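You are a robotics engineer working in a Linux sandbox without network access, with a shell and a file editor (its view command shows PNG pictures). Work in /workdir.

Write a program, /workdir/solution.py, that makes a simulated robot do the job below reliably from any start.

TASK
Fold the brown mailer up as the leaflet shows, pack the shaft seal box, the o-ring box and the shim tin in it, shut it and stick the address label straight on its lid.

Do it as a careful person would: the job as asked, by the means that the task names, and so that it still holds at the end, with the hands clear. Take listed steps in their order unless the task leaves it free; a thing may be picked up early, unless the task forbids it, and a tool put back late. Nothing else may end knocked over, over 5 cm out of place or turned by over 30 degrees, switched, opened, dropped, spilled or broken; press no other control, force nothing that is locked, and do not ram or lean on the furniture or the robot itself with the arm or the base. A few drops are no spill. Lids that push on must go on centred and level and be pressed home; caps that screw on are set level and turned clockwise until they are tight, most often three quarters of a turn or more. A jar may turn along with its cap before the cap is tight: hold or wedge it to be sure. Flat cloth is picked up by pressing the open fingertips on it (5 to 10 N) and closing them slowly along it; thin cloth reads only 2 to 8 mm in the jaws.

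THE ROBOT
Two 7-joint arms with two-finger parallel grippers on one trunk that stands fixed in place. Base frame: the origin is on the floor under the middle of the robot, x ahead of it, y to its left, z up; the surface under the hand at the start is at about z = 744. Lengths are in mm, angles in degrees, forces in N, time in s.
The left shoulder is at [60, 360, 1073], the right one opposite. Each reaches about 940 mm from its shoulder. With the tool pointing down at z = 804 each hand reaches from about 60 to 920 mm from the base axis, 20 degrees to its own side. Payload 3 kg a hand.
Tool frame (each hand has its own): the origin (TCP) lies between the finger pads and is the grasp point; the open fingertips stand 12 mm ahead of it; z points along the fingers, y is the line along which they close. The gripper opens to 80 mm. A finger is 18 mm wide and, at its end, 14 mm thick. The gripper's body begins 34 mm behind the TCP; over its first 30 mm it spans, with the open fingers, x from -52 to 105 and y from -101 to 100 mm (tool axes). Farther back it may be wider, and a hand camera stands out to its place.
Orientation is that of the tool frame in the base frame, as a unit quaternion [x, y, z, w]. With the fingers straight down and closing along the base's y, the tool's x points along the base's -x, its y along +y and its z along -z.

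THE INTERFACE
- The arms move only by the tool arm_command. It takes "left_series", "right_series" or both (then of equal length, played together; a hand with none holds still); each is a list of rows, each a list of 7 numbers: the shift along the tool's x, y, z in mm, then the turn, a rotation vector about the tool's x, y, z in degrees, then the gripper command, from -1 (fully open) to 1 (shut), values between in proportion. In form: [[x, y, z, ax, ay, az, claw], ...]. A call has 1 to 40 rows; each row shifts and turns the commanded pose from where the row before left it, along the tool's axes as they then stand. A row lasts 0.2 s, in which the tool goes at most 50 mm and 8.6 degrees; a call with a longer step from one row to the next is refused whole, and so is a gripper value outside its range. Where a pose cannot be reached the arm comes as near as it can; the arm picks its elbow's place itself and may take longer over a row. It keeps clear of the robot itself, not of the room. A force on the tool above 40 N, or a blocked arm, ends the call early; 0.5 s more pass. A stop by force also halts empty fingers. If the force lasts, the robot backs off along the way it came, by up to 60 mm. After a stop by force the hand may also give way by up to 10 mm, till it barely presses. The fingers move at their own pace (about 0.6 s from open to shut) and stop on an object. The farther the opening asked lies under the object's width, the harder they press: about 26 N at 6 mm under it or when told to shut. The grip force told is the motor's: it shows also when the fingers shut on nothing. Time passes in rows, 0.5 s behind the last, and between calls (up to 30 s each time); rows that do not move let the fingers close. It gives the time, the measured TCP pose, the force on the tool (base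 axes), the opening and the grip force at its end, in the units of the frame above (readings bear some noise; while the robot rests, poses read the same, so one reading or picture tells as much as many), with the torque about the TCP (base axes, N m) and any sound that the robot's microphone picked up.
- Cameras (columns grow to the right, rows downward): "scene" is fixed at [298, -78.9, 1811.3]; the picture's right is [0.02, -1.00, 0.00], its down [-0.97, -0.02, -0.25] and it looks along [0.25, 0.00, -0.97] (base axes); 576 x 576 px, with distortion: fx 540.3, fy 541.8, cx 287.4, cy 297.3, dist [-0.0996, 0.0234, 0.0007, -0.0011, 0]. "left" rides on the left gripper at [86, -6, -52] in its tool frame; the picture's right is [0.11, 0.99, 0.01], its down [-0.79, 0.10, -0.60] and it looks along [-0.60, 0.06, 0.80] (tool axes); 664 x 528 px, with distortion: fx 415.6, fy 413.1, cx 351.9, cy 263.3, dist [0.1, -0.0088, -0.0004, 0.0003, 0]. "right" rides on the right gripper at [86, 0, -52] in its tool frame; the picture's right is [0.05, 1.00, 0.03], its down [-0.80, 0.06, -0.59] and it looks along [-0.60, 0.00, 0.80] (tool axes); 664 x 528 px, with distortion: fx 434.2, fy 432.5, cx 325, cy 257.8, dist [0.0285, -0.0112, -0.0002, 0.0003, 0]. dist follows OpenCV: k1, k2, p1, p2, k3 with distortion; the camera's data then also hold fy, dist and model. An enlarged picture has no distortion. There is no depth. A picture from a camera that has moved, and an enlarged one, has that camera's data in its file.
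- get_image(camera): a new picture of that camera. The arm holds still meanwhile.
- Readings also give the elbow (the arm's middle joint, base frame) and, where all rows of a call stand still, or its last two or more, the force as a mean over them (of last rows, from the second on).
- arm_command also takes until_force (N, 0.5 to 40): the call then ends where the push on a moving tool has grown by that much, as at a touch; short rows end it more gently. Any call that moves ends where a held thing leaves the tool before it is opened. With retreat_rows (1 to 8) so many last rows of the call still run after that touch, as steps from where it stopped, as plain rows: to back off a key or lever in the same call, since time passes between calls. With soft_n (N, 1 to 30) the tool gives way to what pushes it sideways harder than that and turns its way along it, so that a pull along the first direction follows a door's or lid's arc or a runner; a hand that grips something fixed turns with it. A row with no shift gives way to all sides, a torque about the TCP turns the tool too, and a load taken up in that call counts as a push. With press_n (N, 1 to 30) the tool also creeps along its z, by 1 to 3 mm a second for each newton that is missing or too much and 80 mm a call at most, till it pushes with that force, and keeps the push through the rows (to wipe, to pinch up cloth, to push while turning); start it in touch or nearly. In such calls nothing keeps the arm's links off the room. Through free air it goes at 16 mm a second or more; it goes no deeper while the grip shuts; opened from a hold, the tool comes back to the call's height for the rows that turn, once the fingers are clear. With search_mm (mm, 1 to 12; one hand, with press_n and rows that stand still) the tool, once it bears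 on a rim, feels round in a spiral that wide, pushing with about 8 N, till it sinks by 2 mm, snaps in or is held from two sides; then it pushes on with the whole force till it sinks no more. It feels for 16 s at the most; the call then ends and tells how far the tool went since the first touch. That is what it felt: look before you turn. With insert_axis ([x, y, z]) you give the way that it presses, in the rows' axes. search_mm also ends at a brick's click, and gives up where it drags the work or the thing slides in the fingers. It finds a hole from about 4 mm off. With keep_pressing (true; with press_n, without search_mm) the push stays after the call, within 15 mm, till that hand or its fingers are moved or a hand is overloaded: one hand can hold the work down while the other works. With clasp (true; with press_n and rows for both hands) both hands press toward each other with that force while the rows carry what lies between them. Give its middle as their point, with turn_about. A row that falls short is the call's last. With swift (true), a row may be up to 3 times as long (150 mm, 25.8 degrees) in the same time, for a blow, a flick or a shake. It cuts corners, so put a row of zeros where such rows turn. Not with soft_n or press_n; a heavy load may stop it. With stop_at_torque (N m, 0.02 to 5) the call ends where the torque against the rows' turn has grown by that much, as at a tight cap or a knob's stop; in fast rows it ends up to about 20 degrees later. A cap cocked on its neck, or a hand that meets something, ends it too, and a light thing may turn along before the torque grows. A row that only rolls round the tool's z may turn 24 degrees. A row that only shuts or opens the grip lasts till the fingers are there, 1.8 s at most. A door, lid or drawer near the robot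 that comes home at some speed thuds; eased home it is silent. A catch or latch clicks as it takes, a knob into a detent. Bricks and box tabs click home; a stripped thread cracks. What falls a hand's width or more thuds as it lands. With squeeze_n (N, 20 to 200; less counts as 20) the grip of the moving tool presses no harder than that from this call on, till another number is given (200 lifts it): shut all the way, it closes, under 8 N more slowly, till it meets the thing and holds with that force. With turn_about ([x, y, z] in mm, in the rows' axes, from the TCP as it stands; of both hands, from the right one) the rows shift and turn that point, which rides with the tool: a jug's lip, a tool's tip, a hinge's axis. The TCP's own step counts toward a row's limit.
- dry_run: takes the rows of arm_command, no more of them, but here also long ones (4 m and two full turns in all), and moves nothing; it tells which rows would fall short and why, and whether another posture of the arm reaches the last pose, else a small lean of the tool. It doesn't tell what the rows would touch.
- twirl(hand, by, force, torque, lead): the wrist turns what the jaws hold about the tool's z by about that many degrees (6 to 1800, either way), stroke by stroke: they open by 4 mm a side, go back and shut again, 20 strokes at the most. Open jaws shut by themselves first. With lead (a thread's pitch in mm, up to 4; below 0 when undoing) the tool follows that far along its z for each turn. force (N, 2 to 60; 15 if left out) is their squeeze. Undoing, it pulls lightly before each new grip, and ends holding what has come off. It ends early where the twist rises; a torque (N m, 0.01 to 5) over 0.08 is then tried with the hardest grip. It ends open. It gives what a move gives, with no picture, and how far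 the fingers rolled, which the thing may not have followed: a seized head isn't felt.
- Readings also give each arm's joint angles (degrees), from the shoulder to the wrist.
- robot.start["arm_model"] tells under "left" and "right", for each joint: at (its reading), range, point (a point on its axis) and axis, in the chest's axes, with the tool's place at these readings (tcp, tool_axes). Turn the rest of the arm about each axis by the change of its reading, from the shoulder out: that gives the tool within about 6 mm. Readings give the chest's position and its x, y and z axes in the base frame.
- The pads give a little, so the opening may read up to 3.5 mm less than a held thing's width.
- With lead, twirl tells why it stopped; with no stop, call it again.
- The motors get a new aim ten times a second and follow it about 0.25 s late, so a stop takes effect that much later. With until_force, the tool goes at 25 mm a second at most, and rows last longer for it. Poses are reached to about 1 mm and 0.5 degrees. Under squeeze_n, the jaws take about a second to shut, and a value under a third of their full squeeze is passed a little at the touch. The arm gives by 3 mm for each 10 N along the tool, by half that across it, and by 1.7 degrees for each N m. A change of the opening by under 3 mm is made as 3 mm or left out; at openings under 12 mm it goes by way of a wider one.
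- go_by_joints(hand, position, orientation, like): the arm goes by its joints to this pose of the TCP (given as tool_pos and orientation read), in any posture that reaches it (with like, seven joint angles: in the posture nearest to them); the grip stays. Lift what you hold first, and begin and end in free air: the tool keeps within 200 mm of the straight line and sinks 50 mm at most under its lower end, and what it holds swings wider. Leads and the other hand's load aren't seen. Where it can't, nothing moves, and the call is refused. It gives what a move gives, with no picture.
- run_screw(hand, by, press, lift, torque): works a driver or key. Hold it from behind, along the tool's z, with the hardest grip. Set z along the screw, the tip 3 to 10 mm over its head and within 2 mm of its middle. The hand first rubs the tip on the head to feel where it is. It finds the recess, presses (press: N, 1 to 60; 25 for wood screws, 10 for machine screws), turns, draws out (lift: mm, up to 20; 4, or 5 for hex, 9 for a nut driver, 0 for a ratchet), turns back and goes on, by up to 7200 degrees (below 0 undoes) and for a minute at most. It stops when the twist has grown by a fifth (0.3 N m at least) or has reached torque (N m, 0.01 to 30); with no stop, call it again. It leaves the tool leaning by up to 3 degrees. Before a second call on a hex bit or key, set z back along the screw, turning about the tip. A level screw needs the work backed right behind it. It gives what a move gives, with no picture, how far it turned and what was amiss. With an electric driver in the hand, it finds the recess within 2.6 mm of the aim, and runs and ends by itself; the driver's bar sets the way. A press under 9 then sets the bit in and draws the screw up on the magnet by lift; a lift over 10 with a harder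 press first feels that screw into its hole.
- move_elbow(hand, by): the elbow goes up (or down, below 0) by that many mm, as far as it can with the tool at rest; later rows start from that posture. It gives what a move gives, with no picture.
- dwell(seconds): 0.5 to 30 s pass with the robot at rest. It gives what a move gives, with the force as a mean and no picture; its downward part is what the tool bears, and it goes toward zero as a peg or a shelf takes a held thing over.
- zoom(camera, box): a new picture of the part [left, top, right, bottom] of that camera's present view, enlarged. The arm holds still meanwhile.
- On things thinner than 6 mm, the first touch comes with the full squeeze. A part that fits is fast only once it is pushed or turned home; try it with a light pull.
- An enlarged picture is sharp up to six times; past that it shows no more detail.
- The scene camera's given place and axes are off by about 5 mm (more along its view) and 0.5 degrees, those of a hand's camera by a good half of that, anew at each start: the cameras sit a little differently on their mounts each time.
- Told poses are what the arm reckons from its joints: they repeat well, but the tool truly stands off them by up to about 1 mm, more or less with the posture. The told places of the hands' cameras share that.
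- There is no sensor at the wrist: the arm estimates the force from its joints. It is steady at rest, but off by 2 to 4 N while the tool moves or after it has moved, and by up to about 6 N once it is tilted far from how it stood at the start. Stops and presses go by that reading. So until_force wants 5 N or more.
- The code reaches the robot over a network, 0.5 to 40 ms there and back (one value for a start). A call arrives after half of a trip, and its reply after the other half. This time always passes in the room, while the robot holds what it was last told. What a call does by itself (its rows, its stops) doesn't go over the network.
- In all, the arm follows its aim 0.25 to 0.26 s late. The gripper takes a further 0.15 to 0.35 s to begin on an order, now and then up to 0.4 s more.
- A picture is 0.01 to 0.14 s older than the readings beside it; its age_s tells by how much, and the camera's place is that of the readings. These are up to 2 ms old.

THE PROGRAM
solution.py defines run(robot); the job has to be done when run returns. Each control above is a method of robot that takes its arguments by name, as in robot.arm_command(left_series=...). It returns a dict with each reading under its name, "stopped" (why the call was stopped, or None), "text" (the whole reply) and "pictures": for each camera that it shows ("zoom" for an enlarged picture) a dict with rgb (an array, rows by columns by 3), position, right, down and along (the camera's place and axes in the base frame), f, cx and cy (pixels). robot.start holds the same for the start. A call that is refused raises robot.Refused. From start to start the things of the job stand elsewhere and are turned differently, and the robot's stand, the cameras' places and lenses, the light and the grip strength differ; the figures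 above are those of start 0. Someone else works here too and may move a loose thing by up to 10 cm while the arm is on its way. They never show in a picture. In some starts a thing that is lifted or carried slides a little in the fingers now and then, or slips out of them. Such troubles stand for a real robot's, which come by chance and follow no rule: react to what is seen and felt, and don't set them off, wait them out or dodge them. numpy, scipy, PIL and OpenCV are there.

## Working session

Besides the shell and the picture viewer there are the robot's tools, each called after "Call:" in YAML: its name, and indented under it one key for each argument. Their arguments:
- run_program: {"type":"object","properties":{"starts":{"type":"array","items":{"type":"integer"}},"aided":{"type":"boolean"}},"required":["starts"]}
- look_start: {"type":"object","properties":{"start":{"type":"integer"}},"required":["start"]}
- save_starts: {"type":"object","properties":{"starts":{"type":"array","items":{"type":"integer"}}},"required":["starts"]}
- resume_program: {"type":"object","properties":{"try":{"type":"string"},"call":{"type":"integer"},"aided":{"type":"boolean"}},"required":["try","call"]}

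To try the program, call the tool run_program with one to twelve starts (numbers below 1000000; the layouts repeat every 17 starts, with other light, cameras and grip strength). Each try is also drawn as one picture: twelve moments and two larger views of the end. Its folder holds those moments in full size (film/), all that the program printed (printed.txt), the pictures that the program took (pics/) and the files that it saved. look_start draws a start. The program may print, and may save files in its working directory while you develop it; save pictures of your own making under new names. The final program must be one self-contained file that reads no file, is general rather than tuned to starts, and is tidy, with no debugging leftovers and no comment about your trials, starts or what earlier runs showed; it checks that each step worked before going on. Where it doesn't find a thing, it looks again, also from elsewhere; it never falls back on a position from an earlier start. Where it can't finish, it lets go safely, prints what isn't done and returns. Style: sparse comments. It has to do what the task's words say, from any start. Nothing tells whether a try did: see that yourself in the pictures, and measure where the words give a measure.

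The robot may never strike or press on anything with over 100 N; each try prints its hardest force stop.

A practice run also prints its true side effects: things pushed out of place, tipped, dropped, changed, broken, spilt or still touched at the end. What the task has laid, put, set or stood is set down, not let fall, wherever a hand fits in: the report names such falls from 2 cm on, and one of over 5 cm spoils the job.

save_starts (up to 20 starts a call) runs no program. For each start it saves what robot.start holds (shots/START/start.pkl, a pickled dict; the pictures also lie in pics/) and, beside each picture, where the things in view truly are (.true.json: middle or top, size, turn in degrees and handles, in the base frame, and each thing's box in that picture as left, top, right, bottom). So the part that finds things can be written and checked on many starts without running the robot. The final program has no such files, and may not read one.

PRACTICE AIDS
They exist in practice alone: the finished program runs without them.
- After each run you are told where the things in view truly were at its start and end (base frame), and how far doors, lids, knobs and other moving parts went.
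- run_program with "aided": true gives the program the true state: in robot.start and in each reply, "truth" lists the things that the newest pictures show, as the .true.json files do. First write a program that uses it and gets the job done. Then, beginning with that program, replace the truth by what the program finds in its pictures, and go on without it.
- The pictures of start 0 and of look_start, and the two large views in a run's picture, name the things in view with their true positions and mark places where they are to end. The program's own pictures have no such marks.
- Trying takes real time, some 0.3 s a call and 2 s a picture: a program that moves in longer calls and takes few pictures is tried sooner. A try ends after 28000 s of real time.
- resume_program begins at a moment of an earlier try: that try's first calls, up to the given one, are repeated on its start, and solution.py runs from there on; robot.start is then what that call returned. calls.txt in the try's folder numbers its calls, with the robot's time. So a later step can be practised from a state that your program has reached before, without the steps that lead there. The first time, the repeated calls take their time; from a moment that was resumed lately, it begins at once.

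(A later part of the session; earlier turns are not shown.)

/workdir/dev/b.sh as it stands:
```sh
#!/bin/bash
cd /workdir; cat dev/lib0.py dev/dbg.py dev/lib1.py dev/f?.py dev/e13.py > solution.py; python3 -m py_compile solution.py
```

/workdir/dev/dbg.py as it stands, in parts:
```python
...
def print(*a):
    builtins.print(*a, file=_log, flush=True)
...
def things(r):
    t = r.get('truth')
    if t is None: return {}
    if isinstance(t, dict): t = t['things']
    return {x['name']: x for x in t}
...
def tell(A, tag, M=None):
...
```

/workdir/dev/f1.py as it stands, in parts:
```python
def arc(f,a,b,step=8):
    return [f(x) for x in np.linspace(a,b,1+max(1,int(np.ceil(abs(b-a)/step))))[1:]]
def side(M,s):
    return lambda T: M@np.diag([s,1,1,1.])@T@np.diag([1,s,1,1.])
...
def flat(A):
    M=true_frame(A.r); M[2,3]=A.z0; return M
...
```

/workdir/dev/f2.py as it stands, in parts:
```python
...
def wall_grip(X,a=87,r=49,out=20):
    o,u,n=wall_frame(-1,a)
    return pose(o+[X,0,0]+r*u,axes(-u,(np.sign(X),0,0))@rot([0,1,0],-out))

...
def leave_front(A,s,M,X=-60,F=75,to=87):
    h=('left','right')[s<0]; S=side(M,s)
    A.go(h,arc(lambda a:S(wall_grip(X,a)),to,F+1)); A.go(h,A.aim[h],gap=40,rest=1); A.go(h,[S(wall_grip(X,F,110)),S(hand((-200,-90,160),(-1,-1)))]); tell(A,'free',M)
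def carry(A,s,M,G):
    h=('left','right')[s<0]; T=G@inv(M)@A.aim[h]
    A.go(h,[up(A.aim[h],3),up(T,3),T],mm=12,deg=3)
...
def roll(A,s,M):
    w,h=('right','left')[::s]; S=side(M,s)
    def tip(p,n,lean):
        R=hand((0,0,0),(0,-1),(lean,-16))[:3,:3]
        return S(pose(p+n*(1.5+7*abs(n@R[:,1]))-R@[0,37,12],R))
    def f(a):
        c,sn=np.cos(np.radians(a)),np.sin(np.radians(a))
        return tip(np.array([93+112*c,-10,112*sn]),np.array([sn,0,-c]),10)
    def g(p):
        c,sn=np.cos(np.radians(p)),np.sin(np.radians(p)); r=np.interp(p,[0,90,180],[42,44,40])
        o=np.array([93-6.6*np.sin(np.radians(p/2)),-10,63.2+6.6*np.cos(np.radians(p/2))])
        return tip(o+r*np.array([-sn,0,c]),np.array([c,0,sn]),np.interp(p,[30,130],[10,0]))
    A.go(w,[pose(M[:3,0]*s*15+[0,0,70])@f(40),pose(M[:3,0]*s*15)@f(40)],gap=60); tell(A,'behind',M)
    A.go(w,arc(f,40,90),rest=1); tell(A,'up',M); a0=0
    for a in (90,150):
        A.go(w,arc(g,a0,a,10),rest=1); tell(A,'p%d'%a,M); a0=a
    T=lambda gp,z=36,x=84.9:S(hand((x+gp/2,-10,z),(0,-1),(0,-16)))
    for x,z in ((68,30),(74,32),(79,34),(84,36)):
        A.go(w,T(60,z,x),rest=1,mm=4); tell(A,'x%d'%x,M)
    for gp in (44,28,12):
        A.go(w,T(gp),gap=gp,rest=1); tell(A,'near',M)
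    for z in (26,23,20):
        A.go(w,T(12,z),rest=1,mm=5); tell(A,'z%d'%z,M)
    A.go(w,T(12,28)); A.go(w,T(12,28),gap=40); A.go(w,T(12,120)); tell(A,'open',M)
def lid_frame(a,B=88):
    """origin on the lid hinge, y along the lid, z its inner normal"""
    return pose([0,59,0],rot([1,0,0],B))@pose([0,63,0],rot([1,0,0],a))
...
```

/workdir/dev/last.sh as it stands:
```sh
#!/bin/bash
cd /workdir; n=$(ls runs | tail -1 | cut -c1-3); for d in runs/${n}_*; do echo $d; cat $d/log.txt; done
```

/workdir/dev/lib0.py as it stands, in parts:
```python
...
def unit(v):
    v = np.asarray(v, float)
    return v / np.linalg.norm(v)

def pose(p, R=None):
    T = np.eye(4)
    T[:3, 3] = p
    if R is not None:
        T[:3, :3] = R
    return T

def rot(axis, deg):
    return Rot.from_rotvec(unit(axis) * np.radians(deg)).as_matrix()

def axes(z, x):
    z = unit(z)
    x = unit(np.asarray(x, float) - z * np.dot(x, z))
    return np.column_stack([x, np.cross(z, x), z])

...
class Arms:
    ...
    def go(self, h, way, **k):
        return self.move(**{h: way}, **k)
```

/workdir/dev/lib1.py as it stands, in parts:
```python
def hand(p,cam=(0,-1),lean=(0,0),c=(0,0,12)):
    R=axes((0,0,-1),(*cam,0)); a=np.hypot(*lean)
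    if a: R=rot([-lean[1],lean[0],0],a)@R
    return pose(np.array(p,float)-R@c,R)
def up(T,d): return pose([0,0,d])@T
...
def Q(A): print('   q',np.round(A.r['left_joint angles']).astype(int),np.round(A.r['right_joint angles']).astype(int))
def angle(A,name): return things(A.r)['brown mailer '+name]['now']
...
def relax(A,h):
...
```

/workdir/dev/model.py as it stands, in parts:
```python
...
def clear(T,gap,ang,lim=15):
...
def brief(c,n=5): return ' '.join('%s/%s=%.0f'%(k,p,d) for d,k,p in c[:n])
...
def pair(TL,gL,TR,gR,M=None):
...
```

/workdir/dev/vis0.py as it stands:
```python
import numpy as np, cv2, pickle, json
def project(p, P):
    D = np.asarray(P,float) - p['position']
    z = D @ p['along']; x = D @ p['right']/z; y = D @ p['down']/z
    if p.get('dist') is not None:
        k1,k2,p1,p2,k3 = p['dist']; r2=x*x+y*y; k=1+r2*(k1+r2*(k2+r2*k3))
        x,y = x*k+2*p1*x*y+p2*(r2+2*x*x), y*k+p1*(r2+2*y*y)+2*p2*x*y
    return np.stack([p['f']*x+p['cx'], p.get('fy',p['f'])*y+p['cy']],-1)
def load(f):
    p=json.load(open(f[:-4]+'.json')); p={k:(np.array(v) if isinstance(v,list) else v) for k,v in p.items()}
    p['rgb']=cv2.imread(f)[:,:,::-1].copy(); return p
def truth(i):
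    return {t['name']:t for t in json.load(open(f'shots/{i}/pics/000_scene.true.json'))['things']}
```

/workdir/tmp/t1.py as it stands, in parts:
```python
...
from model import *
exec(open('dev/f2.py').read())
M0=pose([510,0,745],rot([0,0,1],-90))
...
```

```bash
cd /workdir && dev/last.sh | sed 's/R[oti]=[0-9]*//g; s/e[LR][FB]=90//g' | cut -c1-200 | grep -v -e relax -e '^a[36]0' -e behind; tail -1 runs/051_start14/calls.txt
```

```text
runs/051_start14
x t342 M[500 -59 746] y-89 t0 | l[-97.9 -19.7 23.2] f[2 1 2] g60 r[54.4 -58.3 36.8] f[-1 -5 11] g3 | F=90 Lo=90 Lt=99 Li=57     
x t343 M[500 -57 746] y-89 t0 | l[-105.2 -20.8 23.4] f[9 -2 -2] g61 r[52.2 -58.4 36.7] f[-8 -1 10] g3 | F=90 Lo=89 Lt=98 Li=63     
near t344 M[500 -56 746] y-89 t0 | l[-98.6 -20.9 23.9] f[9 -3 -2] g45 r[51.7 -58.4 37. ] f[-10 1 8] g3 | F=90 B=89 Lo=89 Lt=97 Li=64     
near t345 M[500 -55 746] y-89 t0 | l[-91.1 -20.7 23.8] f[6 0 1] g29 r[51.5 -58.3 36.9] f[-10 1 10] g3 | F=90 B=89 Lo=89 Lt=96 Li=65     
pinch t347 M[501 -59 746] y-90 t0 | l[-90.1 -19.3 25.5] f[-1 0 5] g9 r[54.6 -58.3 36.8] f[-3 -2 7] g3 | F=90 B=89 Lo=90 Lt=69 Li=111     
loose t348 M[501 -59 746] y-90 t0 | l[-91.2 -19.9 23.4] f[1 -1 1] g13 r[54.6 -58.3 36.8] f[-1 -4 9] g3 | F=90 B=89 Lo=90 Lt=69 Li=109     
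z18 t349 M[501 -59 746] y-90 t0 | l[-90.9 -19.8 21.2] f[-2 -3 10] g13 r[54.6 -58.4 36.8] f[-1 -5 13] g3 | F=90 B=89 Lo=90 Lt=70 Li=108     
z15 t350 M[501 -59 746] y-90 t0 | l[-90.4 -19.7 21.2] f[-3 -4 17] g13 r[54.6 -58.4 36.8] f[-2 -5 13] g3 | F=90 B=89 Lo=90 Lt=70 Li=109     
open t353 M[501 -60 746] y-90 t0 | l[-91.2 -20.8 119.6] f[-1 0 -1] g40 r[54.8 -58.2 36.8] f[-2 -4 10] g3 | F=90 Lo=90 Lt=70 Li=109     
156 352.8 s arm_command
```

```bash
cd /workdir && python3 - <<'E'
s=open('dev/f2.py').read()
a=s.index("    T=lambda gp,z=36,x=84.9"); b=s.index("def lid_frame")
s=s[:a]+'''    T=lambda gp,z=23.5,x=84.9:S(hand((x+gp/2,-20,z),(0,-1),(0,-4)))
    A.go(w,[T(60,x=68),T(60,x=78)],mm=5,deg=5); tell(A,'x',M)
    for gp in (44,28):
        A.go(w,T(gp,x=78),gap=gp); tell(A,'near',M)
    for k in range(3):
        A.go(w,T(10),gap=0,rest=4); tell(A,'pinch',M)
        A.go(w,T(10,15),mm=4,rest=2); tell(A,'press',M)
        A.go(w,T(14,15),gap=15,rest=4); tell(A,'loose',M)
        if A.r.get('heard'): break
    A.go(w,T(12,28)); A.go(w,T(12,28),gap=40); A.go(w,T(12,120)); tell(A,'open',M)
'''+s[b:]
open('dev/f2.py','w').write(s)
E
cat > dev/f3.py <<'E'

def tuck_frame(a,t,B=88): return lid_frame(a,B)@pose([0,114.4,0],rot([1,0,0],t))
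def bend_tuck(A,s,M,a0=-12):
    w=('right','left')[s<0]; S=side(M,s)
    def g(a,t,r=44,B=88):
        T=tuck_frame(a,t,B)
        return S(pose((T@[45,r,0,1])[:3],axes(-T[:3,1],(1,0,0))))
    A.go(w,[S(hand((160,0,290),(1,0))),g(a0,0,90)],gap=40); relax(A,w)
    A.go(w,g(a0,0)); A.go(w,A.aim[w],gap=0,rest=2); tell(A,'pinch',M); Q(A)
    f=lambda a:g(a,a0-a+np.interp(a,[-70,a0],[35,0]),B=np.interp(a,[a0-20,a0],[85,88]))
    b=a0
    for a in (-30,-50,-70,-90,-110):
        A.go(w,arc(f,b,a),rest=1); tell(A,'a%d'%a,M); b=a
    Q(A)
E
cat > dev/e13.py <<'E'

def run(robot):
    A = Arms(robot); A.z0=745.8
    M=pose([500,-60,A.z0],rot([0,0,1],-90)); A.aim['right']=up(side(M,-1)(wall_grip(-60,90)),-4)
    roll(A,-1,M); Q(A)
    bend_tuck(A,-1,M)
E
dev/b.sh
```

```text
(no output)
```

Call:
resume_program:
  try: "049_start14"
  call: 140
  aided: true

```text
start 14: the program ran to its end; ended at 365 s after 21 calls; force stops 0; side effects: so mailer front is still touched; so mailer flap is still touched; picture: runs/052_start14/film.png
truly, at the start (base frame, mm): brown mailer middle [509.0, -57.0, 746.0], turned -81.0 degrees; shaft seal box middle [648.0, 323.0, 754.0], turned 12.0 degrees; brown mailer inside top [512.0, -56.0, 747.0], turned -81.0 degrees; o-ring box middle [796.0, 110.0, 752.0], turned 170.0 degrees; shim tin middle [636.0, 228.0, 753.0], turned 161.0 degrees; address label middle [618.0, -300.0, 819.0], turned -106.0 degrees; label feeder middle [656.0, -311.0, 782.0], turned -106.0 degrees; brown mailer right inner wall middle [539.0, -249.0, 746.0], turned to 0.0 degrees (shut 90.0, open 0.0); brown mailer right wall top middle [533.0, -215.0, 746.0], turned to 0.0 degrees (shut 90.0, open 0.0); brown mailer right outer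 wall middle [528.0, -180.0, 746.0], turned to -0.0 degrees (shut 90.0, open 0.0); brown mailer right back ear middle [615.0, -158.0, 746.0], turned to 0.0 degrees (shut 90.0, open 0.0); brown mailer right front ear middle [439.0, -186.0, 746.0], turned to -0.0 degrees (shut 90.0, open 0.0); brown mailer right lid wing middle [703.0, -133.0, 746.0], turned to 0.0 degrees (shut 90.0, open 0.0); brown mailer back wall middle [598.0, -43.0, 746.0], turned to -0.0 degrees (shut 90.0, open 0.0); brown mailer left inner wall middle [478.0, 135.0, 746.0], turned to 0.0 degrees (shut 90.0, open 0.0); brown mailer front wall middle [419.0, -71.0, 746.0], turned to 0.0 degrees (shut 90.0, open 0.0)
truly, at the end (base frame, mm): brown mailer middle [500.0, -60.0, 746.0], turned -90.0 degrees; shaft seal box middle [648.0, 323.0, 754.0], turned 12.0 degrees; brown mailer inside top [504.0, -60.0, 747.0], turned -90.0 degrees; o-ring box middle [797.0, 114.0, 752.0], turned 170.0 degrees; shim tin middle [636.0, 228.0, 753.0], turned 161.0 degrees; address label middle [618.0, -300.0, 819.0], turned -106.0 degrees; brown mailer tuck flap middle [659.0, -60.0, 788.0], turned to 131.8 degrees (shut 90.0, open 0.0); brown mailer front wall middle [441.0, -60.0, 777.0], turned to 90.2 degrees (shut 90.0, open 0.0); brown mailer lid middle [615.0, -60.0, 785.0], turned to -111.2 degrees (shut 90.0, open 0.0); brown mailer right inner wall middle [500.0, -146.0, 779.0], turned to 99.3 degrees (shut 90.0, open 0.0); brown mailer right wall top middle [500.0, -150.0, 809.0], turned to 80.0 degrees (shut 90.0, open 0.0); brown mailer right outer wall middle [500.0, -154.0, 778.0], turned to 89.6 degrees (shut 90.0, open 0.0); brown mailer left lid wing middle [616.0, 46.0, 784.0], turned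 to -0.0 degrees (shut 90.0, open 0.0); brown mailer right back ear middle [535.0, -150.0, 778.0], turned to 89.5 degrees (shut 90.0, open 0.0); brown mailer back wall middle [561.0, -60.0, 777.0], turned to 86.5 degrees (shut 90.0, open 0.0); brown mailer left back ear middle [535.0, 30.0, 778.0], turned to 89.5 degrees (shut 90.0, open 0.0)
truly, parts that move: brown mailer right inner wall turns from 90 (shut) to 0 (open) degrees: 0 at the start, 0 to 99.3 on the way, 99.3 at the end; brown mailer right wall top turns from 90 (shut) to 0 (open) degrees: 0 at the start, 0 to 80.1 on the way, 80 at the end; brown mailer right outer wall turns from 90 (shut) to 0 (open) degrees: -0 at the start, -0 to 89.6 on the way, 89.6 at the end; brown mailer right back ear turns from 90 (shut) to 0 (open) degrees: 0 at the start, 0 to 89.5 on the way, 89.5 at the end; brown mailer right front ear turns from 90 (shut) to 0 (open) degrees: -0 at the start, -0 to -0 on the way, -0 at the end; brown mailer right lid wing turns from 90 (shut) to 0 (open) degrees: 0 at the start, 0 to 1.2 on the way, 1.2 at the end; brown mailer back wall turns from 90 (shut) to 0 (open) degrees: -0 at the start, -0 to 89.3 on the way, 86.5 at the end; brown mailer left inner wall turns from 90 (shut) to 0 (open) degrees: 0 at the start, 0 to 103.8 on the way, 88.5 at the end
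```

```bash
cd /workdir && dev/last.sh | sed 's/R[oti]=[0-9]*//g; s/e[LR][FB]=90//g' | cut -c1-200 | grep -v -e relax -e '^a[36]0' -e behind -e '^up' -e '^p90'; tail -1 runs/052_start14/calls.txt
```

```text
runs/052_start14
p150 t340 M[501 -60 746] y-90 t0 | l[-96.3 -10.4 33.7] f[1 -3 2] g60 r[54.7 -57.9 36.8] f[-2 -4 10] g3 | F=90 Lo=90 Lt=99 Li=50     
x t341 M[500 -57 746] y-89 t0 | l[-105.1 -20.9 23.6] f[8 -1 -2] g61 r[52.8 -58.4 36.8] f[-5 -2 9] g3 | F=90 Lo=89 Lt=98 Li=63     
near t342 M[500 -56 746] y-89 t0 | l[-98.2 -21.2 23.6] f[6 -1 0] g45 r[51.8 -58.4 36.8] f[-9 -1 9] g3 | F=90 B=89 Lo=89 Lt=98 Li=64     
near t344 M[500 -56 746] y-89 t0 | l[-89.7 -20.9 23.7] f[6 -1 0] g29 r[52.1 -58.4 36.9] f[-10 -1 10] g3 | F=90 B=89 Lo=89 Lt=97 Li=64     
pinch t345 M[501 -59 746] y-90 t0 | l[-90.9 -20. 25.1] f[-1 1 4] g9 r[54.1 -58.3 36.8] f[-3 -2 10] g3 | F=90 B=88 Lo=90 Lt=76 Li=104     
press t347 M[501 -59 746] y-90 t0 | l[-90.5 -19.8 25. ] f[-6 -6 24] g9 r[54.2 -58.5 36.8] f[-3 -3 12] g3 | F=90 B=88 Lo=90 Lt=77 Li=104     
HEARD 'click, click'
loose t348 M[501 -59 746] y-90 t0 | l[-91.1 -20.5 19.1] f[-1 -2 10] g15 r[54.3 -58.4 36.8] f[-3 -3 12] g3 | F=90 B=89 Lo=90 Lt=91 Li=88      ['heard: click click']
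open t351 M[500 -60 746] y-90 t0 | l[-91. -19.9 120.2] f[0 0 0] g40 r[54.6 -58.5 36.7] f[0 -4 13] g3 | F=90 Lo=90 Lt=91 Li=88     
   q [ 18  15  20 133 -15  31  50] [-16  26  43 150  18   3 -85]
pinch t358 M[500 -60 746] y-90 t0 | l[-44.7 96.5 205.2] f[0 0 1] g3 r[54.5 -58.7 36.6] f[-2 -6 12] g3 | F=90 B=89 lid=-14 Li=88    
   q [ 14  34  24  87  -6  73 -52] [-16  26  44 150  18   3 -85]
a-30 t359 M[500 -60 746] y-90 t0 | l[-44. 131.9 190.3] f[-1 -2 4] g3 r[55. -58.5 36.5] f[-2 -5 11] g3 | F=90 B=86 lid=-29 tuck=26 Li=88    
a-50 t360 M[501 -60 746] y-90 t0 | l[-43.9 154.7 162.2] f[0 -1 4] g3 r[55.3 -58.4 36.4] f[-1 -3 9] g3 | F=90 B=86 lid=-50 tuck=59 Li=88    
a-70 t362 M[501 -60 746] y-90 t0 | l[-43.8 164.4 123.7] f[2 -3 2] g3 r[55.4 -58.4 36.4] f[-1 -4 12] g3 | F=90 B=87 lid=-72 tuck=92 Li=88    
a-90 t363 M[500 -60 746] y-90 t0 | l[-44.1 167.8 83.3] f[-1 -4 2] g3 r[55.3 -58.5 36.4] f[-1 -3 10] g3 | F=90 B=87 lid=-92 tuck=112     
a-110 t364 M[500 -60 746] y-90 t0 | l[-44.5 157.6 46. ] f[0 -4 2] g3 r[55.1 -58.5 36.4] f[0 -5 12] g3 | F=90 B=86 lid=-111 tuck=132     
   q [ 26  44   7 100 -34  25 -30] [-16  26  44 150  18   3 -85]
161 364.5 s arm_command
```

```bash
cd /workdir && python3 - <<'E'
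import sys; sys.path.insert(0,'dev')
from vis0 import *
for i in range(17):
    T=truth(i)
    print(i,[ (T[n]['size'],[int(x) for x in T[n]['centre'][:2]]) if n in T else None for n in ('shaft seal box','o-ring box','shim tin')])
T=truth(0)
for n in ('shaft seal box','brown mailer inside top','address label','brown mailer'): print(T.get(n))
j=json.load(open('shots/0/pics/000_scene.true.json')); print({k:v for k,v in j.items() if k!='things'})
E
```

```text
0 [([51.0, 51.0, 19.0], [556, 132]), ([73.0, 47.0, 18.0], [678, 228]), ([44.0, 44.0, 16.0], [584, 208])]
1 [([54.0, 54.0, 19.0], [460, 314]), ([70.0, 45.0, 18.0], [638, 330]), ([48.0, 48.0, 17.0], [386, 312])]
2 [([54.0, 54.0, 18.0], [405, 345]), ([65.0, 42.0, 17.0], [531, 398]), ([45.0, 45.0, 18.0], [661, 313])]
3 [([48.0, 48.0, 18.0], [350, 300]), ([72.0, 47.0, 18.0], [479, 342]), ([51.0, 51.0, 18.0], [562, 287])]
4 [([49.0, 49.0, 18.0], [433, 348]), ([64.0, 41.0, 17.0], [620, 299]), ([48.0, 48.0, 18.0], [624, 193])]
5 [([47.0, 47.0, 17.0], [406, 226]), ([72.0, 47.0, 18.0], [679, 152]), ([45.0, 45.0, 18.0], [357, 166])]
6 [([49.0, 49.0, 19.0], [713, 213]), ([67.0, 43.0, 16.0], [592, 296]), ([45.0, 45.0, 17.0], [374, 262])]
7 [([52.0, 52.0, 17.0], [426, 507]), ([65.0, 42.0, 18.0], [595, 405]), ([50.0, 50.0, 17.0], [422, 332])]
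8 [([50.0, 50.0, 18.0], [556, 434]), ([65.0, 42.0, 16.0], [361, 470]), ([47.0, 47.0, 18.0], [445, 505])]
9 [([49.0, 49.0, 18.0], [662, 98]), ([74.0, 48.0, 16.0], [685, 197]), ([49.0, 49.0, 17.0], [495, 338])]
10 [([49.0, 49.0, 18.0], [747, 170]), ([73.0, 48.0, 18.0], [519, 348]), ([48.0, 48.0, 18.0], [700, 289])]
11 [([47.0, 47.0, 18.0], [830, 296]), ([71.0, 46.0, 18.0], [757, 395]), ([46.0, 46.0, 16.0], [783, 175])]
12 [([47.0, 47.0, 17.0], [740, 35]), ([63.0, 41.0, 18.0], [686, 101]), ([44.0, 44.0, 17.0], [547, 313])]
13 [([47.0, 47.0, 18.0], [776, 191]), ([72.0, 47.0, 16.0], [508, 229]), ([47.0, 47.0, 16.0], [658, 246])]
14 [([49.0, 49.0, 19.0], [648, 323]), ([65.0, 42.0, 16.0], [796, 110]), ([45.0, 45.0, 17.0], [636, 228])]
15 [([47.0, 47.0, 17.0], [616, 368]), ([73.0, 47.0, 17.0], [500, 524]), ([47.0, 47.0, 17.0], [378, 438])]
16 [([54.0, 54.0, 19.0], [753, 467]), ([69.0, 44.0, 16.0], [635, 385]), ([50.0, 50.0, 17.0], [528, 385])]
{'name': 'shaft seal box', 'centre': [556.0, 132.0, 754.0], 'size': [51.0, 51.0, 19.0], 'yaw': -136.0, 'tilt': 0, 'foot_top_z': [744.0, 763.0], 'box': [170, 283, 207, 319]}
None
{'name': 'address label', 'centre': [621.0, -365.0, 819.0], 'size': [60.0, 85.0, 0.0], 'yaw': -129.0, 'tilt': 0, 'foot_top_z': [819.0, 820.0]}
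{'name': 'brown mailer', 'centre': [491.0, -153.0, 746.0], 'size': [186.0, 118.0, 3.0], 'yaw': -80.0, 'tilt': 0, 'foot_top_z': [744.0, 747.0], 'box': [278, 304, 364, 374]}
{'time_s': 0.0}
```

```bash
cd /workdir && cat > dev/f3.py <<'E'

def tuck_frame(a,t,B=88): return lid_frame(a,B)@pose([0,114.4,0],rot([1,0,0],t))
def tuck_grip(a,t,r=44,B=88):
    T=tuck_frame(a,t,B)
    return pose((T@[45,r,0,1])[:3],axes(-T[:3,1],(1,0,0)))
def bend_tuck(A,s,M,a0=-12,first=True):
    w=('right','left')[s<0]; S=side(M,s); g=lambda *a,**k:S(tuck_grip(*a,**k))
    f=lambda a:g(a,np.interp(a,[-115,-70,a0],[142,92,0]),B=np.interp(a,[a0-20,a0],[86,88]))
    if first:
        A.go(w,[S(hand((160,0,290),(1,0))),g(a0,0,90)],gap=40); relax(A,w)
        A.go(w,g(a0,0)); A.go(w,A.aim[w],gap=0,rest=2); tell(A,'pinch',M); Q(A)
        A.go(w,arc(f,a0,-110))
    A.go(w,f(-115),rest=35); tell(A,'held',M); Q(A)
    A.go(w,arc(f,-115,-65)); A.go(w,A.aim[w],gap=50,rest=1); tell(A,'open',M)
    A.go(w,A.aim[w]@pose([0,0,-60])); tell(A,'off',M)
def wing_pose(a,e,off=0,L=62):
    F=lid_frame(a); c,sn=np.cos(np.radians(e)),np.sin(np.radians(e))
    R=hand((0,0,0),(0,-1),(np.interp(e,[70,160],[40,15]),-14))[:3,:3]
    k=np.interp(e,[50,80],[1,0]); r=41+12*k; m=1.5+off
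    p=(F@[82.3+r*c+m*sn,L,r*sn-m*c,1])[:3]+k*14*(R@unit([0,-12,42]))
    return pose(p-R@[0,14,12],R)
def wing(A,s,M,a,to=160,hold=30):
    w=('right','left')[s<0]; S=side(M,s); f=lambda e:S(wing_pose(a+np.interp(e,[0,20,90,160],[0,5,0,-8]),e))
    o=lambda d,z:pose(M[:3,0]*s*d+[0,0,z])
    A.go(w,[o(40,110)@f(0)],gap=0); relax(A,w); A.go(w,[o(18,0)@f(0)]); A.go(w,f(0),mm=8); e0=0
    for e in (30,70,120,to):
        A.go(w,arc(f,e0,e,10),rest=1); tell(A,'e%d'%e,M); e0=e
    Q(A); A.go(w,A.aim[w],rest=hold); tell(A,'held',M)
    A.go(w,arc(f,to,80,12)+[o(25,0)@f(80),o(60,60)@f(80)]); tell(A,'off',M)
def side_grip(z=40): return hand((-89.7,-33,z),(0,-1),(0,-20))
def take_side(A,s):
    h=('left','right')[s<0]; M=flat(A); S=side(M,s); G=S(side_grip())
    A.go(h,[up(A.aim[h],max(0,A.z0+190-A.aim[h][2,3])),G@pose([0,0,-140])],gap=40); relax(A,h)
    A.go(h,G); A.go(h,G,gap=0,rest=2); A.go(h,up(G,-4),rest=1); tell(A,'side',M)
    return M
def leave_side(A,s,M):
    h=('left','right')[s<0]; S=side(M,s); G=S(side_grip())
    A.go(h,G); A.go(h,G,gap=30,rest=1); A.go(h,[G@pose([0,0,-45]),S(hand((-220,-90,130),(0,-1),(0,-10)))])
def lid_push(a,L=105,p=0,X=40,gap=80,off=0):
    return hand((lid_frame(a)@[X,L,-1.5-off,1])[:3],(1,0),(0,p),(0,-gap/2,12))
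E
cat > tmp/t3.py <<'E'
import sys; sys.path.insert(0,'dev')
from model import *
exec(open('dev/f2.py').read()); exec(open('dev/f3.py').read())
M0=pose([500,0,745],rot([0,0,1],-90))
BOX=dict(front=90,back=88,**{p+s:90 for p in ('fear','bear','outer','top','inner') for s in 'LR'})
H=side_grip()
ang=dict(BOX,lid=-65,tuck=85,wingL=90)
print(brief(clear(H,10,ang)))
for e in (0,30,60,90,120,160):
    ang['wingR']=e; T=wing_pose(-65,e)
    print(e,T[:3,3],brief(clear(T,0,ang),4),'|',pair(H,10,T,0,M0))
ang['wingR']=90
for a,p in ((-65,28),(-45,20),(-25,10),(0,0),(10,-10)):
    ang['lid']=a; T=lid_push(a,108,p)
    print(a,T[:3,3],brief(clear(T,80,ang),4),'|',brief(clear(H,10,ang),7)[-40:],'|',pair(H,10,T,80,M0))
E
python3 tmp/t3.py
```

```text
f+/outerL=0 f+/topL=0 f-/innerL=0 f-/topL=0 f+/fearL=4
0 [148.1 120.6  73.4] f+/wingR=-2 | hands body/cam=133 arms=168 qL[ 71  27 -31 148   6  -5  39] qR[  2  31  16 121  83  26 -62]
30 [141.7 110.2  98. ] f+/wingR=-1 | hands body/cam=126 arms=175 qL[ 71  27 -31 148   6  -5  39] qR[  5  26  14 124  83  27 -59]
60 [122.7 102.7 117.3] f+/wingR=-2 f-/wingR=12 | hands body/cam=110 arms=159 qL[ 71  27 -31 148   6  -5  39] qR[  7  24  14 125  83  27 -56]
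90 [102.1 100.5 126.7] f+/wingR=0 f-/wingR=11 | hands body/cam=87 arms=140 qL[ 71  27 -31 148   6  -5  39] qR[  9  23  17 125  75  19 -46]
120 [ 80.9 102.1 124.9] f+/wingR=-0 f-/wingR=7 | hands body/cam=65 arms=119 qL[ 71  27 -31 148   6  -5  39] qR[  4  25  26 126  46   9 -19]
160 [ 60.9 109.8 109. ] f+/wingR=-1 f-/wingR=1 bbox/tuck=4 f-/lid=6 | hands body/cam=39 arms=97 qL[ 71  27 -31 148   6  -5  39] qR[ 17  28  12 124  10  10  17]
-65 [ 40.  131.5 133.2] f-/lid=-4 f-/tuck=-4 body/tuck=-0 bbox/tuck=10 | /topL=0 f+/fearL=4 f-/fearL=4 f-/front=5 | hands body/body=112 arms=133 qL[ 71  27 -31 148   6  -5  39] qR[ 18  48  11  73   4  84 -64]
-45 [ 40.  107.7 160.5] f-/lid=-3 f-/tuck=-3 body/tuck=8 | /topL=0 f+/fearL=4 f-/fearL=4 f-/front=5 | hands body/body=90 arms=107 qL[ 71  27 -31 148   6  -5  39] qR[ 19  36  11  90   3  72 -63]
-25 [ 40.   74.3 177.3] f-/lid=-2 f-/tuck=-2 | /topL=0 f+/fearL=4 f-/fearL=4 f-/front=5 | hands body/f+=64 arms=74 qL[ 71  27 -31 148   6  -5  39] qR[ 21  25  11 107   1  58 -60]
0 [ 40.   26.5 182.8] f-/lid=-0 f-/tuck=-0 | /topL=0 f+/fearL=4 f-/fearL=4 f-/front=5 | hands body/f+=34 arms=50 qL[ 71  27 -31 148   6  -5  39] qR[ 24  14  10 123  -4  43 -53]
10 [ 40.    6.2 175. ] f-/lid=-0 f-/tuck=-0 | opL=0 bbox/wingL=2 f+/fearL=4 f-/fearL=4 | hands body/f+=26 arms=49 qL[ 71  27 -31 148   6  -5  39] qR[ 27  10   9 133 -15  30 -42]
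```

```bash
cd /workdir && cat >> dev/f3.py <<'E'
def pack(A):
    h='left'
    for name,X,Y in (('o-ring box',29,6),('shaft seal box',-26,28),('shim tin',-27,-23)):
        t=TH[name]; M=flat(A); top=t['foot_top_z'][1]
        n={'o-ring box':180,'shaft seal box':90,'shim tin':1}[name]; yaw=(t['yaw']+n/2)%n-n/2
        G=hand((*t['centre'][:2],top-9),-rot([0,0,1],yaw)[:2,0])
        A.go(h,[up(A.aim[h],max(0,A.z0+230-A.aim[h][2,3])),up(G,200),up(G,20)],gap=80); A.go(h,G,mm=10); A.go(h,G,gap=0,rest=5,squeeze_n=20); tell(A,'grip',M)
        P=M@hand((X,Y,22),(0,-1)); g=A.r[h+'_grip_width']
        A.go(h,[up(G,200),up(P,190),up(P,15)],mm=35); A.go(h,P,mm=6,rest=1); tell(A,'in',M)
        A.go(h,P,gap=g+8,rest=3,squeeze_n=200); A.go(h,up(P,190)); tell(A,'out',M)
E
cat > dev/e13.py <<'E'

def run(robot):
    A = Arms(robot); A.z0=745.8
    M=pose([500,-60,A.z0],rot([0,0,1],-90)); A.aim['right']=up(side(M,-1)(wall_grip(-60,90)),-4)
    bend_tuck(A,-1,M,first=False)
    a=angle(A,'lid')
    wing(A,-1,M,a)
    leave_front(A,-1,M,F=89,to=90)
    global TH
    A.go('left',hand((350,450,1000),(-1,0))); TH=things(A.r); print(list(TH))
    pack(A)
    M=take_side(A,1); Q(A)
    A.go('right',up(A.aim['right'],60))
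    wing(A,1,M,angle(A,'lid'))
E
dev/b.sh
```

```text
(no output)
```

Call:
resume_program:
  try: "052_start14"
  call: 161
  aided: true

```text
start 14: the program ran to its end; ended at 492 s after 55 calls; force stops 3, the hardest at 125 N; side effects: so mailer left side is still touched; so mailer left inner is still touched; picture: runs/053_start14/film.png
truly, at the start (base frame, mm): brown mailer middle [509.0, -57.0, 746.0], turned -81.0 degrees; shaft seal box middle [648.0, 323.0, 754.0], turned 12.0 degrees; brown mailer inside top [512.0, -56.0, 747.0], turned -81.0 degrees; o-ring box middle [796.0, 110.0, 752.0], turned 170.0 degrees; shim tin middle [636.0, 228.0, 753.0], turned 161.0 degrees; address label middle [618.0, -300.0, 819.0], turned -106.0 degrees; label feeder middle [656.0, -311.0, 782.0], turned -106.0 degrees; brown mailer right inner wall middle [539.0, -249.0, 746.0], turned to 0.0 degrees (shut 90.0, open 0.0); brown mailer right wall top middle [533.0, -215.0, 746.0], turned to 0.0 degrees (shut 90.0, open 0.0); brown mailer right outer wall middle [528.0, -180.0, 746.0], turned to -0.0 degrees (shut 90.0, open 0.0); brown mailer right back ear middle [615.0, -158.0, 746.0], turned to 0.0 degrees (shut 90.0, open 0.0); brown mailer right front ear middle [439.0, -186.0, 746.0], turned to -0.0 degrees (shut 90.0, open 0.0); brown mailer right lid wing middle [703.0, -133.0, 746.0], turned to 0.0 degrees (shut 90.0, open 0.0); brown mailer back wall middle [598.0, -43.0, 746.0], turned to -0.0 degrees (shut 90.0, open 0.0); brown mailer left inner wall middle [478.0, 135.0, 746.0], turned to 0.0 degrees (shut 90.0, open 0.0); brown mailer front wall middle [419.0, -71.0, 746.0], turned to 0.0 degrees (shut 90.0,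 open 0.0)
truly, at the end (base frame, mm): brown mailer middle [501.0, -60.0, 746.0], turned -90.0 degrees; shaft seal box middle [530.0, -34.0, 757.0], turned 0.0 degrees; brown mailer inside top [505.0, -60.0, 747.0], turned -90.0 degrees; o-ring box middle [507.0, -90.0, 755.0], turned 180.0 degrees; shim tin middle [477.0, -33.0, 756.0], turned 161.0 degrees; address label middle [618.0, -300.0, 819.0], turned -106.0 degrees; brown mailer left front ear middle [468.0, 30.0, 776.0], turned to 89.5 degrees (shut 90.0, open 0.0); brown mailer left wall top middle [501.0, 30.0, 809.0], turned to 91.4 degrees (shut 90.0, open 0.0); brown mailer left inner wall middle [501.0, 27.0, 778.0], turned to 89.0 degrees (shut 90.0, open 0.0); brown mailer left outer wall middle [501.0, 33.0, 778.0], turned to 89.6 degrees (shut 90.0, open 0.0); brown mailer left back ear middle [534.0, 30.0, 776.0], turned to 89.5 degrees (shut 90.0, open 0.0); brown mailer front wall middle [442.0, -60.0, 777.0], turned to 90.3 degrees (shut 90.0, open 0.0); brown mailer right lid wing middle [616.0, -166.0, 827.0], turned to 1.1 degrees (shut 90.0, open 0.0); brown mailer back wall middle [560.0, -60.0, 778.0], turned to 89.4 degrees (shut 90.0, open 0.0); brown mailer left lid wing middle [609.0, 23.0, 849.0], turned to 87.4 degrees (shut 90.0, open 0.0); label feeder middle [656.0, -311.0, 782.0], turned -106.0 degrees
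truly, parts that move: brown mailer right inner wall turns from 90 (shut) to 0 (open) degrees: 0 at the start, 0 to 99.3 on the way, 99.3 at the end; brown mailer right wall top turns from 90 (shut) to 0 (open) degrees: 0 at the start, 0 to 80.1 on the way, 79.9 at the end; brown mailer right outer wall turns from 90 (shut) to 0 (open) degrees: -0 at the start, -0 to 89.6 on the way, 89.6 at the end; brown mailer right back ear turns from 90 (shut) to 0 (open) degrees: 0 at the start, 0 to 0 on the way, 0 at the end; brown mailer right front ear turns from 90 (shut) to 0 (open) degrees: -0 at the start, -0 to -0 on the way, -0 at the end; brown mailer right lid wing turns from 90 (shut) to 0 (open) degrees: 0 at the start, 0 to 1.2 on the way, 1.1 at the end; brown mailer back wall turns from 90 (shut) to 0 (open) degrees: -0 at the start, -0 to 91.2 on the way, 89.4 at the end; brown mailer left inner wall turns from 90 (shut) to 0 (open) degrees: 0 at the start, 0 to 103.8 on the way, 89 at the end
```

```bash
cd /workdir && dev/last.sh | sed 's/[LR][oti]=[0-9]*//g; s/e[LR][FB]=[89][09]//g' | tr -s ' ' | cut -c1-200 | grep -v -e relax ; tail -1 runs/053_start14/calls.txt
```

```text
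runs/053_start14
held t372 M[500 -60 746] y-90 t0 | l[-44.3 152.2 48.5] f[0 3 23] g3 r[55. -58.4 36.3] f[-1 -3 8] g3 | F=90 B=91 lid=-114 tuck=133 
 q [ 28 42 5 102 -37 22 -26] [-16 26 44 150 18 3 -85]
open t376 M[500 -60 746] y-90 t0 | l[-45.5 162.3 133.5] f[-1 -3 0] g50 r[54.7 -58.5 36.2] f[-1 0 5] g3 | F=90 B=89 lid=-69 tuck=78 
off t377 M[500 -60 746] y-90 t0 | l[-45.7 146.2 191. ] f[-1 -2 -2] g50 r[54.7 -58.6 36.2] f[0 0 5] g3 | F=90 B=89 lid=-69 tuck=78 
e30 t386 M[502 -61 747] y-91 t1 | l[-135.7 112.5 89.8] f[-4 1 -1] g0 r[55.2 -58.7 36.3] f[-1 -4 10] g3 | F=90 B=90 wL=9
e70 t387 M[504 -64 746] y-93 t0 | l[-109.1 106.5 110.7] f[-4 -1 0] g0 r[56.3 -58.1 36. ] f[1 -2 8] g3 | F=90 B=90 lid=-61 wL=54
e120 t389 M[503 -63 746] y-92 t0 | l[-76.3 111.2 108.4] f[-2 -2 0] g0 r[55.8 -58.6 35.9] f[-2 -2 7] g3 | F=90 B=90 lid=-73 tuck=78 wL=110
e160 t390 M[502 -62 746] y-91 t0 | l[-58.6 119.5 86.8] f[-3 -2 0] g0 r[55.8 -58.9 35.8] f[-2 -1 6] g3 | F=90 B=90 lid=-86 tuck=78 wL=148
 q [ 17 34 15 116 -8 12 35] [-16 26 43 150 18 2 -84]
held t397 M[501 -62 746] y-91 t0 | l[-58.4 119.4 86.9] f[-2 -2 0] g0 r[55.5 -59. 35.6] f[-3 -2 8] g3 | F=90 B=89 lid=-85 tuck=78 wL=149
off t400 M[500 -60 746] y-90 t0 | l[-161.6 106.3 172.9] f[-1 -2 0] g0 r[54.7 -58.9 35.6] f[-1 -2 5] g3 | F=90 B=89 wL=88
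free t404 M[501 -60 746] y-90 t0 | l[-161.9 106.4 172.7] f[0 1 0] g0 r[199.5 -89.7 160.1] f[-1 0 -1] g40 | lid=-71 tuck=78 wL=88 B~89
['brown mailer', 'shaft seal box', 'brown mailer inside', 'o-ring box', 'shim tin', 'address label', 'brown mailer right wall top', 'brown mailer right outer wall', 'brown mailer right inner wall', 'b
grip t416 M[501 -60 746] y-90 t0 | l[-173.6 295.6 6.1] f[-2 -1 0] g41 r[199.2 -90.8 160.1] f[1 -1 2] g40 | F=90 lid=-71 tuck=78 wL=88 wR=1 B~89
in t423 M[501 -60 746] y-90 t0 | l[29.4 5.2 20.5] f[-2 0 0] g41 r[199.2 -90.8 160.1] f[-1 -1 1] g40 | F=90 B=89 lid=-71 
out t426 M[501 -60 746] y-90 t0 | l[28.8 5.3 211.3] f[0 0 1] g49 r[199.1 -90.9 160.1] f[0 -1 -1] g40 | F=90 B=89 lid=-71 tuck=78 wL=88 wR=1
grip t434 M[501 -60 746] y-90 t0 | l[-382.8 146.5 7.8] f[-1 -2 1] g48 r[199.2 -90.7 160. ] f[-2 -2 -1] g40 | F=90 B=89 lid=-71 wL=88 wR=1
in t440 M[501 -60 746] y-90 t0 | l[-26.2 27.9 20.9] f[1 0 1] g48 r[199.1 -90.7 160.1] f[-1 -1 -1] g40 | F=90 B=89 lid=-71 wL=88
out t443 M[501 -60 746] y-90 t0 | l[-26.2 27.3 211.6] f[-1 -1 0] g56 r[199.1 -90.8 160.1] f[0 -1 0] g40 | B=89 lid=-71 tuck=78 wL=88
grip t450 M[501 -60 746] y-90 t0 | l[-287.5 134.8 5.1] f[-1 -1 1] g43 r[199.2 -90.6 160. ] f[0 -1 1] g40 | F=90 wL=88 wR=1
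in t456 M[501 -60 746] y-90 t0 | l[-27.5 -23.7 20.3] f[-2 0 0] g43 r[199.2 -90.5 160. ] f[0 0 1] g40 | F=90 B=89 
out t460 M[501 -60 746] y-90 t0 | l[-26.8 -23.9 210.1] f[0 0 0] g51 r[199.2 -90.5 160. ] f[0 -1 1] g40 | F=90 lid=-71 wL=88 B~89
side t468 M[501 -60 746] y-90 t0 | l[-89.9 -33.1 39.4] f[-4 -4 9] g10 r[199.2 -90.7 160.1] f[-4 -1 0] g40 | F=90 B=89 lid=-71 wL=88
 q [ 1 30 34 132 -83 26 107] [-39 -28 62 160 39 41 -56]
STOP stopped in row 3 (right hand): the force on the tool passed its limit at 125 N (the readings are from after the stop); the commanded pose is now the measured one
STOP stopped in row 6 (right hand): the force on the tool passed its limit at 53 N (the readings are from after the stop); the commanded pose is now the measured one
STOP stopped in row 3 (right hand): the force on the tool passed its limit at 54 N (the readings are from after the stop); the commanded pose is now the measured one
e30 t477 M[501 -60 746] y-90 t0 | l[-89.4 -32.8 39.1] f[-1 -1 -1] g10 r[163.3 129. 90. ] f[0 -2 -1] g0 | F=90 B=89 wR=1
e70 t478 M[501 -60 746] y-90 t0 | l[-89.6 -33.3 39.1] f[-1 -2 -2] g10 r[107.8 108.8 111.6] f[-1 -1 -1] g0 | F=90 lid=-70 tuck=78 wR=1 B~89
e120 t481 M[501 -60 746] y-90 t0 | l[-89.6 -33.2 39.2] f[-1 -2 -2] g10 r[76.1 113.2 109.9] f[-1 -1 -1] g0 | F=90 lid=-70 tuck=78 wR=1 B~89
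e160 t482 M[501 -60 746] y-90 t0 | l[-89.7 -33.2 39.2] f[-1 -2 -2] g10 r[57.4 119.9 88.3] f[0 -1 -1] g0 | F=90 B=89 lid=-72 tuck=78 wR=1
 q [ 1 30 34 132 -83 26 107] [ 16 26 9 126 33 9 -8]
held t489 M[501 -60 746] y-90 t0 | l[-89.7 -33.2 39.1] f[-1 -2 -2] g10 r[57.6 119.8 88.3] f[0 -1 -1] g0 | F=90 B=89 lid=-72 tuck=78 wR=1
off t492 M[501 -60 746] y-90 t0 | l[-89.7 -33.3 39.3] f[0 -2 -1] g10 r[163.9 107.6 172.5] f[0 -2 -2] g0 | F=90 B=89 wL=87 wR=1
216 491.6 s arm_command
```

```bash
cd /workdir && grep -E ' 46[78]\.' runs/053_start14/calls.txt; cat >> dev/f3.py <<'E'
def raise_lid(A,s,M,a0):
    w=('right','left')[s<0]; S=side(M,s)
    f=lambda a,off=0:S(lid_push(a,106,np.interp(a,[-70,-25,10],[30,10,-10]),off=off+np.interp(a,[-70,0],[4,0])))
    o=lambda d,z:pose(M[:3,1]*d+[0,0,z])
    A.go(w,[up(A.aim[w],60),o(20,110)@f(a0)],gap=80); relax(A,w); A.go(w,o(20,-2)@f(a0)); A.go(w,f(a0),mm=8); Q(A)
    for a in (-45,-20,6):
        A.go(w,arc(f,a0,a,5),rest=1); tell(A,'a%d'%a,M); a0=a
E
cat > dev/e13.py <<'E'

def run(robot):
    A = Arms(robot); A.z0=745.8
    M=flat(A); G=pose([500,50,A.z0],rot([0,0,1],-90)); A.aim['left']=up(M@side_grip(),-4)
    A.go('left',M@side_grip()); carry(A,1,M,G); M=G; A.go('left',up(M@side_grip(),-4)); tell(A,'carried',M); Q(A)
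    A.go('right',up(A.aim['right'],60))
    wing(A,1,M,-71)
    raise_lid(A,1,M,-73)
E
dev/b.sh
```

```text
205 467.9 s arm_command
206 468.8 s arm_command
```

Call:
resume_program:
  try: "053_start14"
  call: 205
  aided: true

```text
start 14: the program ran to its end; ended at 507 s after 20 calls; force stops 1, the hardest at 40 N; side effects: so mailer lid is still touched; so mailer left side is still touched; so mailer left inner is still touched; picture: runs/054_start14/film.png
truly, at the start (base frame, mm): brown mailer middle [509.0, -57.0, 746.0], turned -81.0 degrees; shaft seal box middle [648.0, 323.0, 754.0], turned 12.0 degrees; brown mailer inside top [512.0, -56.0, 747.0], turned -81.0 degrees; o-ring box middle [796.0, 110.0, 752.0], turned 170.0 degrees; shim tin middle [636.0, 228.0, 753.0], turned 161.0 degrees; address label middle [618.0, -300.0, 819.0], turned -106.0 degrees; label feeder middle [656.0, -311.0, 782.0], turned -106.0 degrees; brown mailer right inner wall middle [539.0, -249.0, 746.0], turned to 0.0 degrees (shut 90.0, open 0.0); brown mailer right wall top middle [533.0, -215.0, 746.0], turned to 0.0 degrees (shut 90.0, open 0.0); brown mailer right outer wall middle [528.0, -180.0, 746.0], turned to -0.0 degrees (shut 90.0, open 0.0); brown mailer right back ear middle [615.0, -158.0, 746.0], turned to 0.0 degrees (shut 90.0, open 0.0); brown mailer right front ear middle [439.0, -186.0, 746.0], turned to -0.0 degrees (shut 90.0, open 0.0); brown mailer right lid wing middle [703.0, -133.0, 746.0], turned to 0.0 degrees (shut 90.0, open 0.0); brown mailer back wall middle [598.0, -43.0, 746.0], turned to -0.0 degrees (shut 90.0, open 0.0); brown mailer left inner wall middle [478.0, 135.0, 746.0], turned to 0.0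 degrees (shut 90.0, open 0.0); brown mailer front wall middle [419.0, -71.0, 746.0], turned to 0.0 degrees (shut 90.0, open 0.0)
truly, at the end (base frame, mm): brown mailer middle [500.0, 50.0, 746.0], turned -90.0 degrees; shaft seal box middle [529.0, 75.0, 757.0], turned 0.0 degrees; o-ring box middle [506.0, 20.0, 755.0], turned 180.0 degrees; shim tin middle [476.0, 76.0, 756.0], turned 161.0 degrees; address label middle [618.0, -300.0, 819.0], turned -106.0 degrees; brown mailer left front ear middle [468.0, 140.0, 776.0], turned to 89.6 degrees (shut 90.0, open 0.0); brown mailer left wall top middle [500.0, 140.0, 809.0], turned to 91.1 degrees (shut 90.0, open 0.0); brown mailer left inner wall middle [500.0, 136.0, 778.0], turned to 89.3 degrees (shut 90.0, open 0.0); brown mailer tuck flap middle [524.0, 49.0, 927.0], turned to 78.5 degrees (shut 90.0, open 0.0); brown mailer left outer wall middle [500.0, 143.0, 778.0], turned to 89.8 degrees (shut 90.0, open 0.0); brown mailer left back ear middle [532.0, 140.0, 776.0], turned to 89.6 degrees (shut 90.0, open 0.0); brown mailer right lid wing middle [531.0, -32.0, 866.0], turned to 91.2 degrees (shut 90.0, open 0.0); brown mailer lid middle [555.0, 49.0, 866.0], turned to 1.9 degrees (shut 90.0, open 0.0); brown mailer front wall middle [441.0, 50.0, 777.0], turned to 90.3 degrees (shut 90.0, open 0.0); brown mailer left lid wing middle [532.0, 132.0, 866.0], turned to 87.4 degrees (shut 90.0, open 0.0); brown mailer right wall top middle [500.0, -41.0, 809.0], turned to 79.9 degrees (shut 90.0, open 0.0)
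truly, parts that move: brown mailer right inner wall turns from 90 (shut) to 0 (open) degrees: 0 at the start, 0 to 99.3 on the way, 99.3 at the end; brown mailer right wall top turns from 90 (shut) to 0 (open) degrees: 0 at the start, 0 to 80 on the way, 79.9 at the end; brown mailer right outer wall turns from 90 (shut) to 0 (open) degrees: -0 at the start, -0 to 89.6 on the way, 89.6 at the end; brown mailer right back ear turns from 90 (shut) to 0 (open) degrees: 0 at the start, 0 to 89.5 on the way, 89.5 at the end; brown mailer right front ear turns from 90 (shut) to 0 (open) degrees: -0 at the start, -0 to -0 on the way, -0 at the end; brown mailer right lid wing turns from 90 (shut) to 0 (open) degrees: 0 at the start, 0 to 155.2 on the way, 91.2 at the end; brown mailer back wall turns from 90 (shut) to 0 (open) degrees: -0 at the start, -0 to 91.2 on the way, 91 at the end; brown mailer left inner wall turns from 90 (shut) to 0 (open) degrees: 0 at the start, 0 to 89.3 on the way, 89.3 at the end
```

```bash
cd /workdir && dev/last.sh | sed 's/[LR][oti]=[0-9]*//g; s/e[LR][FB]=[89][09]//g' | tr -s ' ' | cut -c1-200 | grep -v -e relax ; tail -1 runs/054_start14/calls.txt
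```

```text
runs/054_start14
carried t472 M[500 50 746] y-90 t0 | l[-89.4 -32.8 38.8] f[0 -1 6] g10 r[309.3 -89.7 160.2] f[-2 -1 0] g40 | B=89 lid=-71 tuck=78 wL=88
 q [-10 24 31 141 -96 18 110] [-39 -28 62 160 39 42 -56]
STOP stopped in row 3 (right hand): the force on the tool passed its limit at 40 N (the readings are from after the stop); the commanded pose is now the measured one
e30 t482 M[502 51 747] y-89 t1 | l[-90.6 -32.7 39. ] f[-4 -3 0] g10 r[135.7 114.1 87.9] f[1 -1 -3] g0 | B=90 lid=-54 wL=88 wR=9
e70 t483 M[504 52 747] y-88 t1 | l[-90.8 -32.5 38.9] f[-3 0 -1] g10 r[110.3 108.4 110.4] f[3 -1 -2] g0 | B=90 lid=-62 tuck=78 wR=54
e120 t485 M[503 51 746] y-88 t0 | l[-89.9 -33. 38.9] f[-2 -1 0] g10 r[76.5 113.3 107.8] f[2 -2 0] g0 | B=90 lid=-73 tuck=78 wR=114
e160 t486 M[502 51 746] y-89 t0 | l[-89.7 -33.1 38.9] f[-1 -2 -2] g10 r[58.3 120.3 85.7] f[1 -2 2] g0 | B=90 lid=-82 tuck=78 wR=155
 q [-10 24 31 141 -96 18 110] [ 14 34 16 117 -8 11 34]
held t493 M[502 51 746] y-89 t0 | l[-89.7 -33. 39. ] f[-2 -1 -2] g10 r[58. 120. 85.8] f[2 -1 2] g0 | B=90 lid=-82 tuck=78 wR=155
off t496 M[501 50 746] y-90 t0 | l[-89.5 -33. 39.1] f[0 -1 -2] g10 r[163.4 108.2 172.5] f[0 -2 -2] g0 | B=90 lid=-72 wL=88 wR=91
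 q [-10 24 31 141 -96 18 109] [ 10 64 36 57 -14 92 -52]
a-45 t504 M[500 50 746] y-90 t0 | l[-89.5 -33.2 38.9] f[-1 -2 -1] g10 r[40.8 103.4 146. ] f[-1 -1 0] g80 | B=90 lid=-47 tuck=79 wL=87 wR=91
a-20 t505 M[500 50 746] y-90 t0 | l[-89.4 -33.1 38.9] f[-2 -3 -2] g10 r[40.5 63.3 166.1] f[0 0 -1] g80 | B=91 lid=-24 tuck=78 wL=87 wR=91
a6 t507 M[500 50 746] y-90 t0 | l[-89.5 -33.1 38.9] f[0 -2 -1] g10 r[40. 14.6 164.6] f[-2 1 0] g80 | B=91 lid=2 tuck=78 wL=87 wR=91
225 507.4 s arm_command
```

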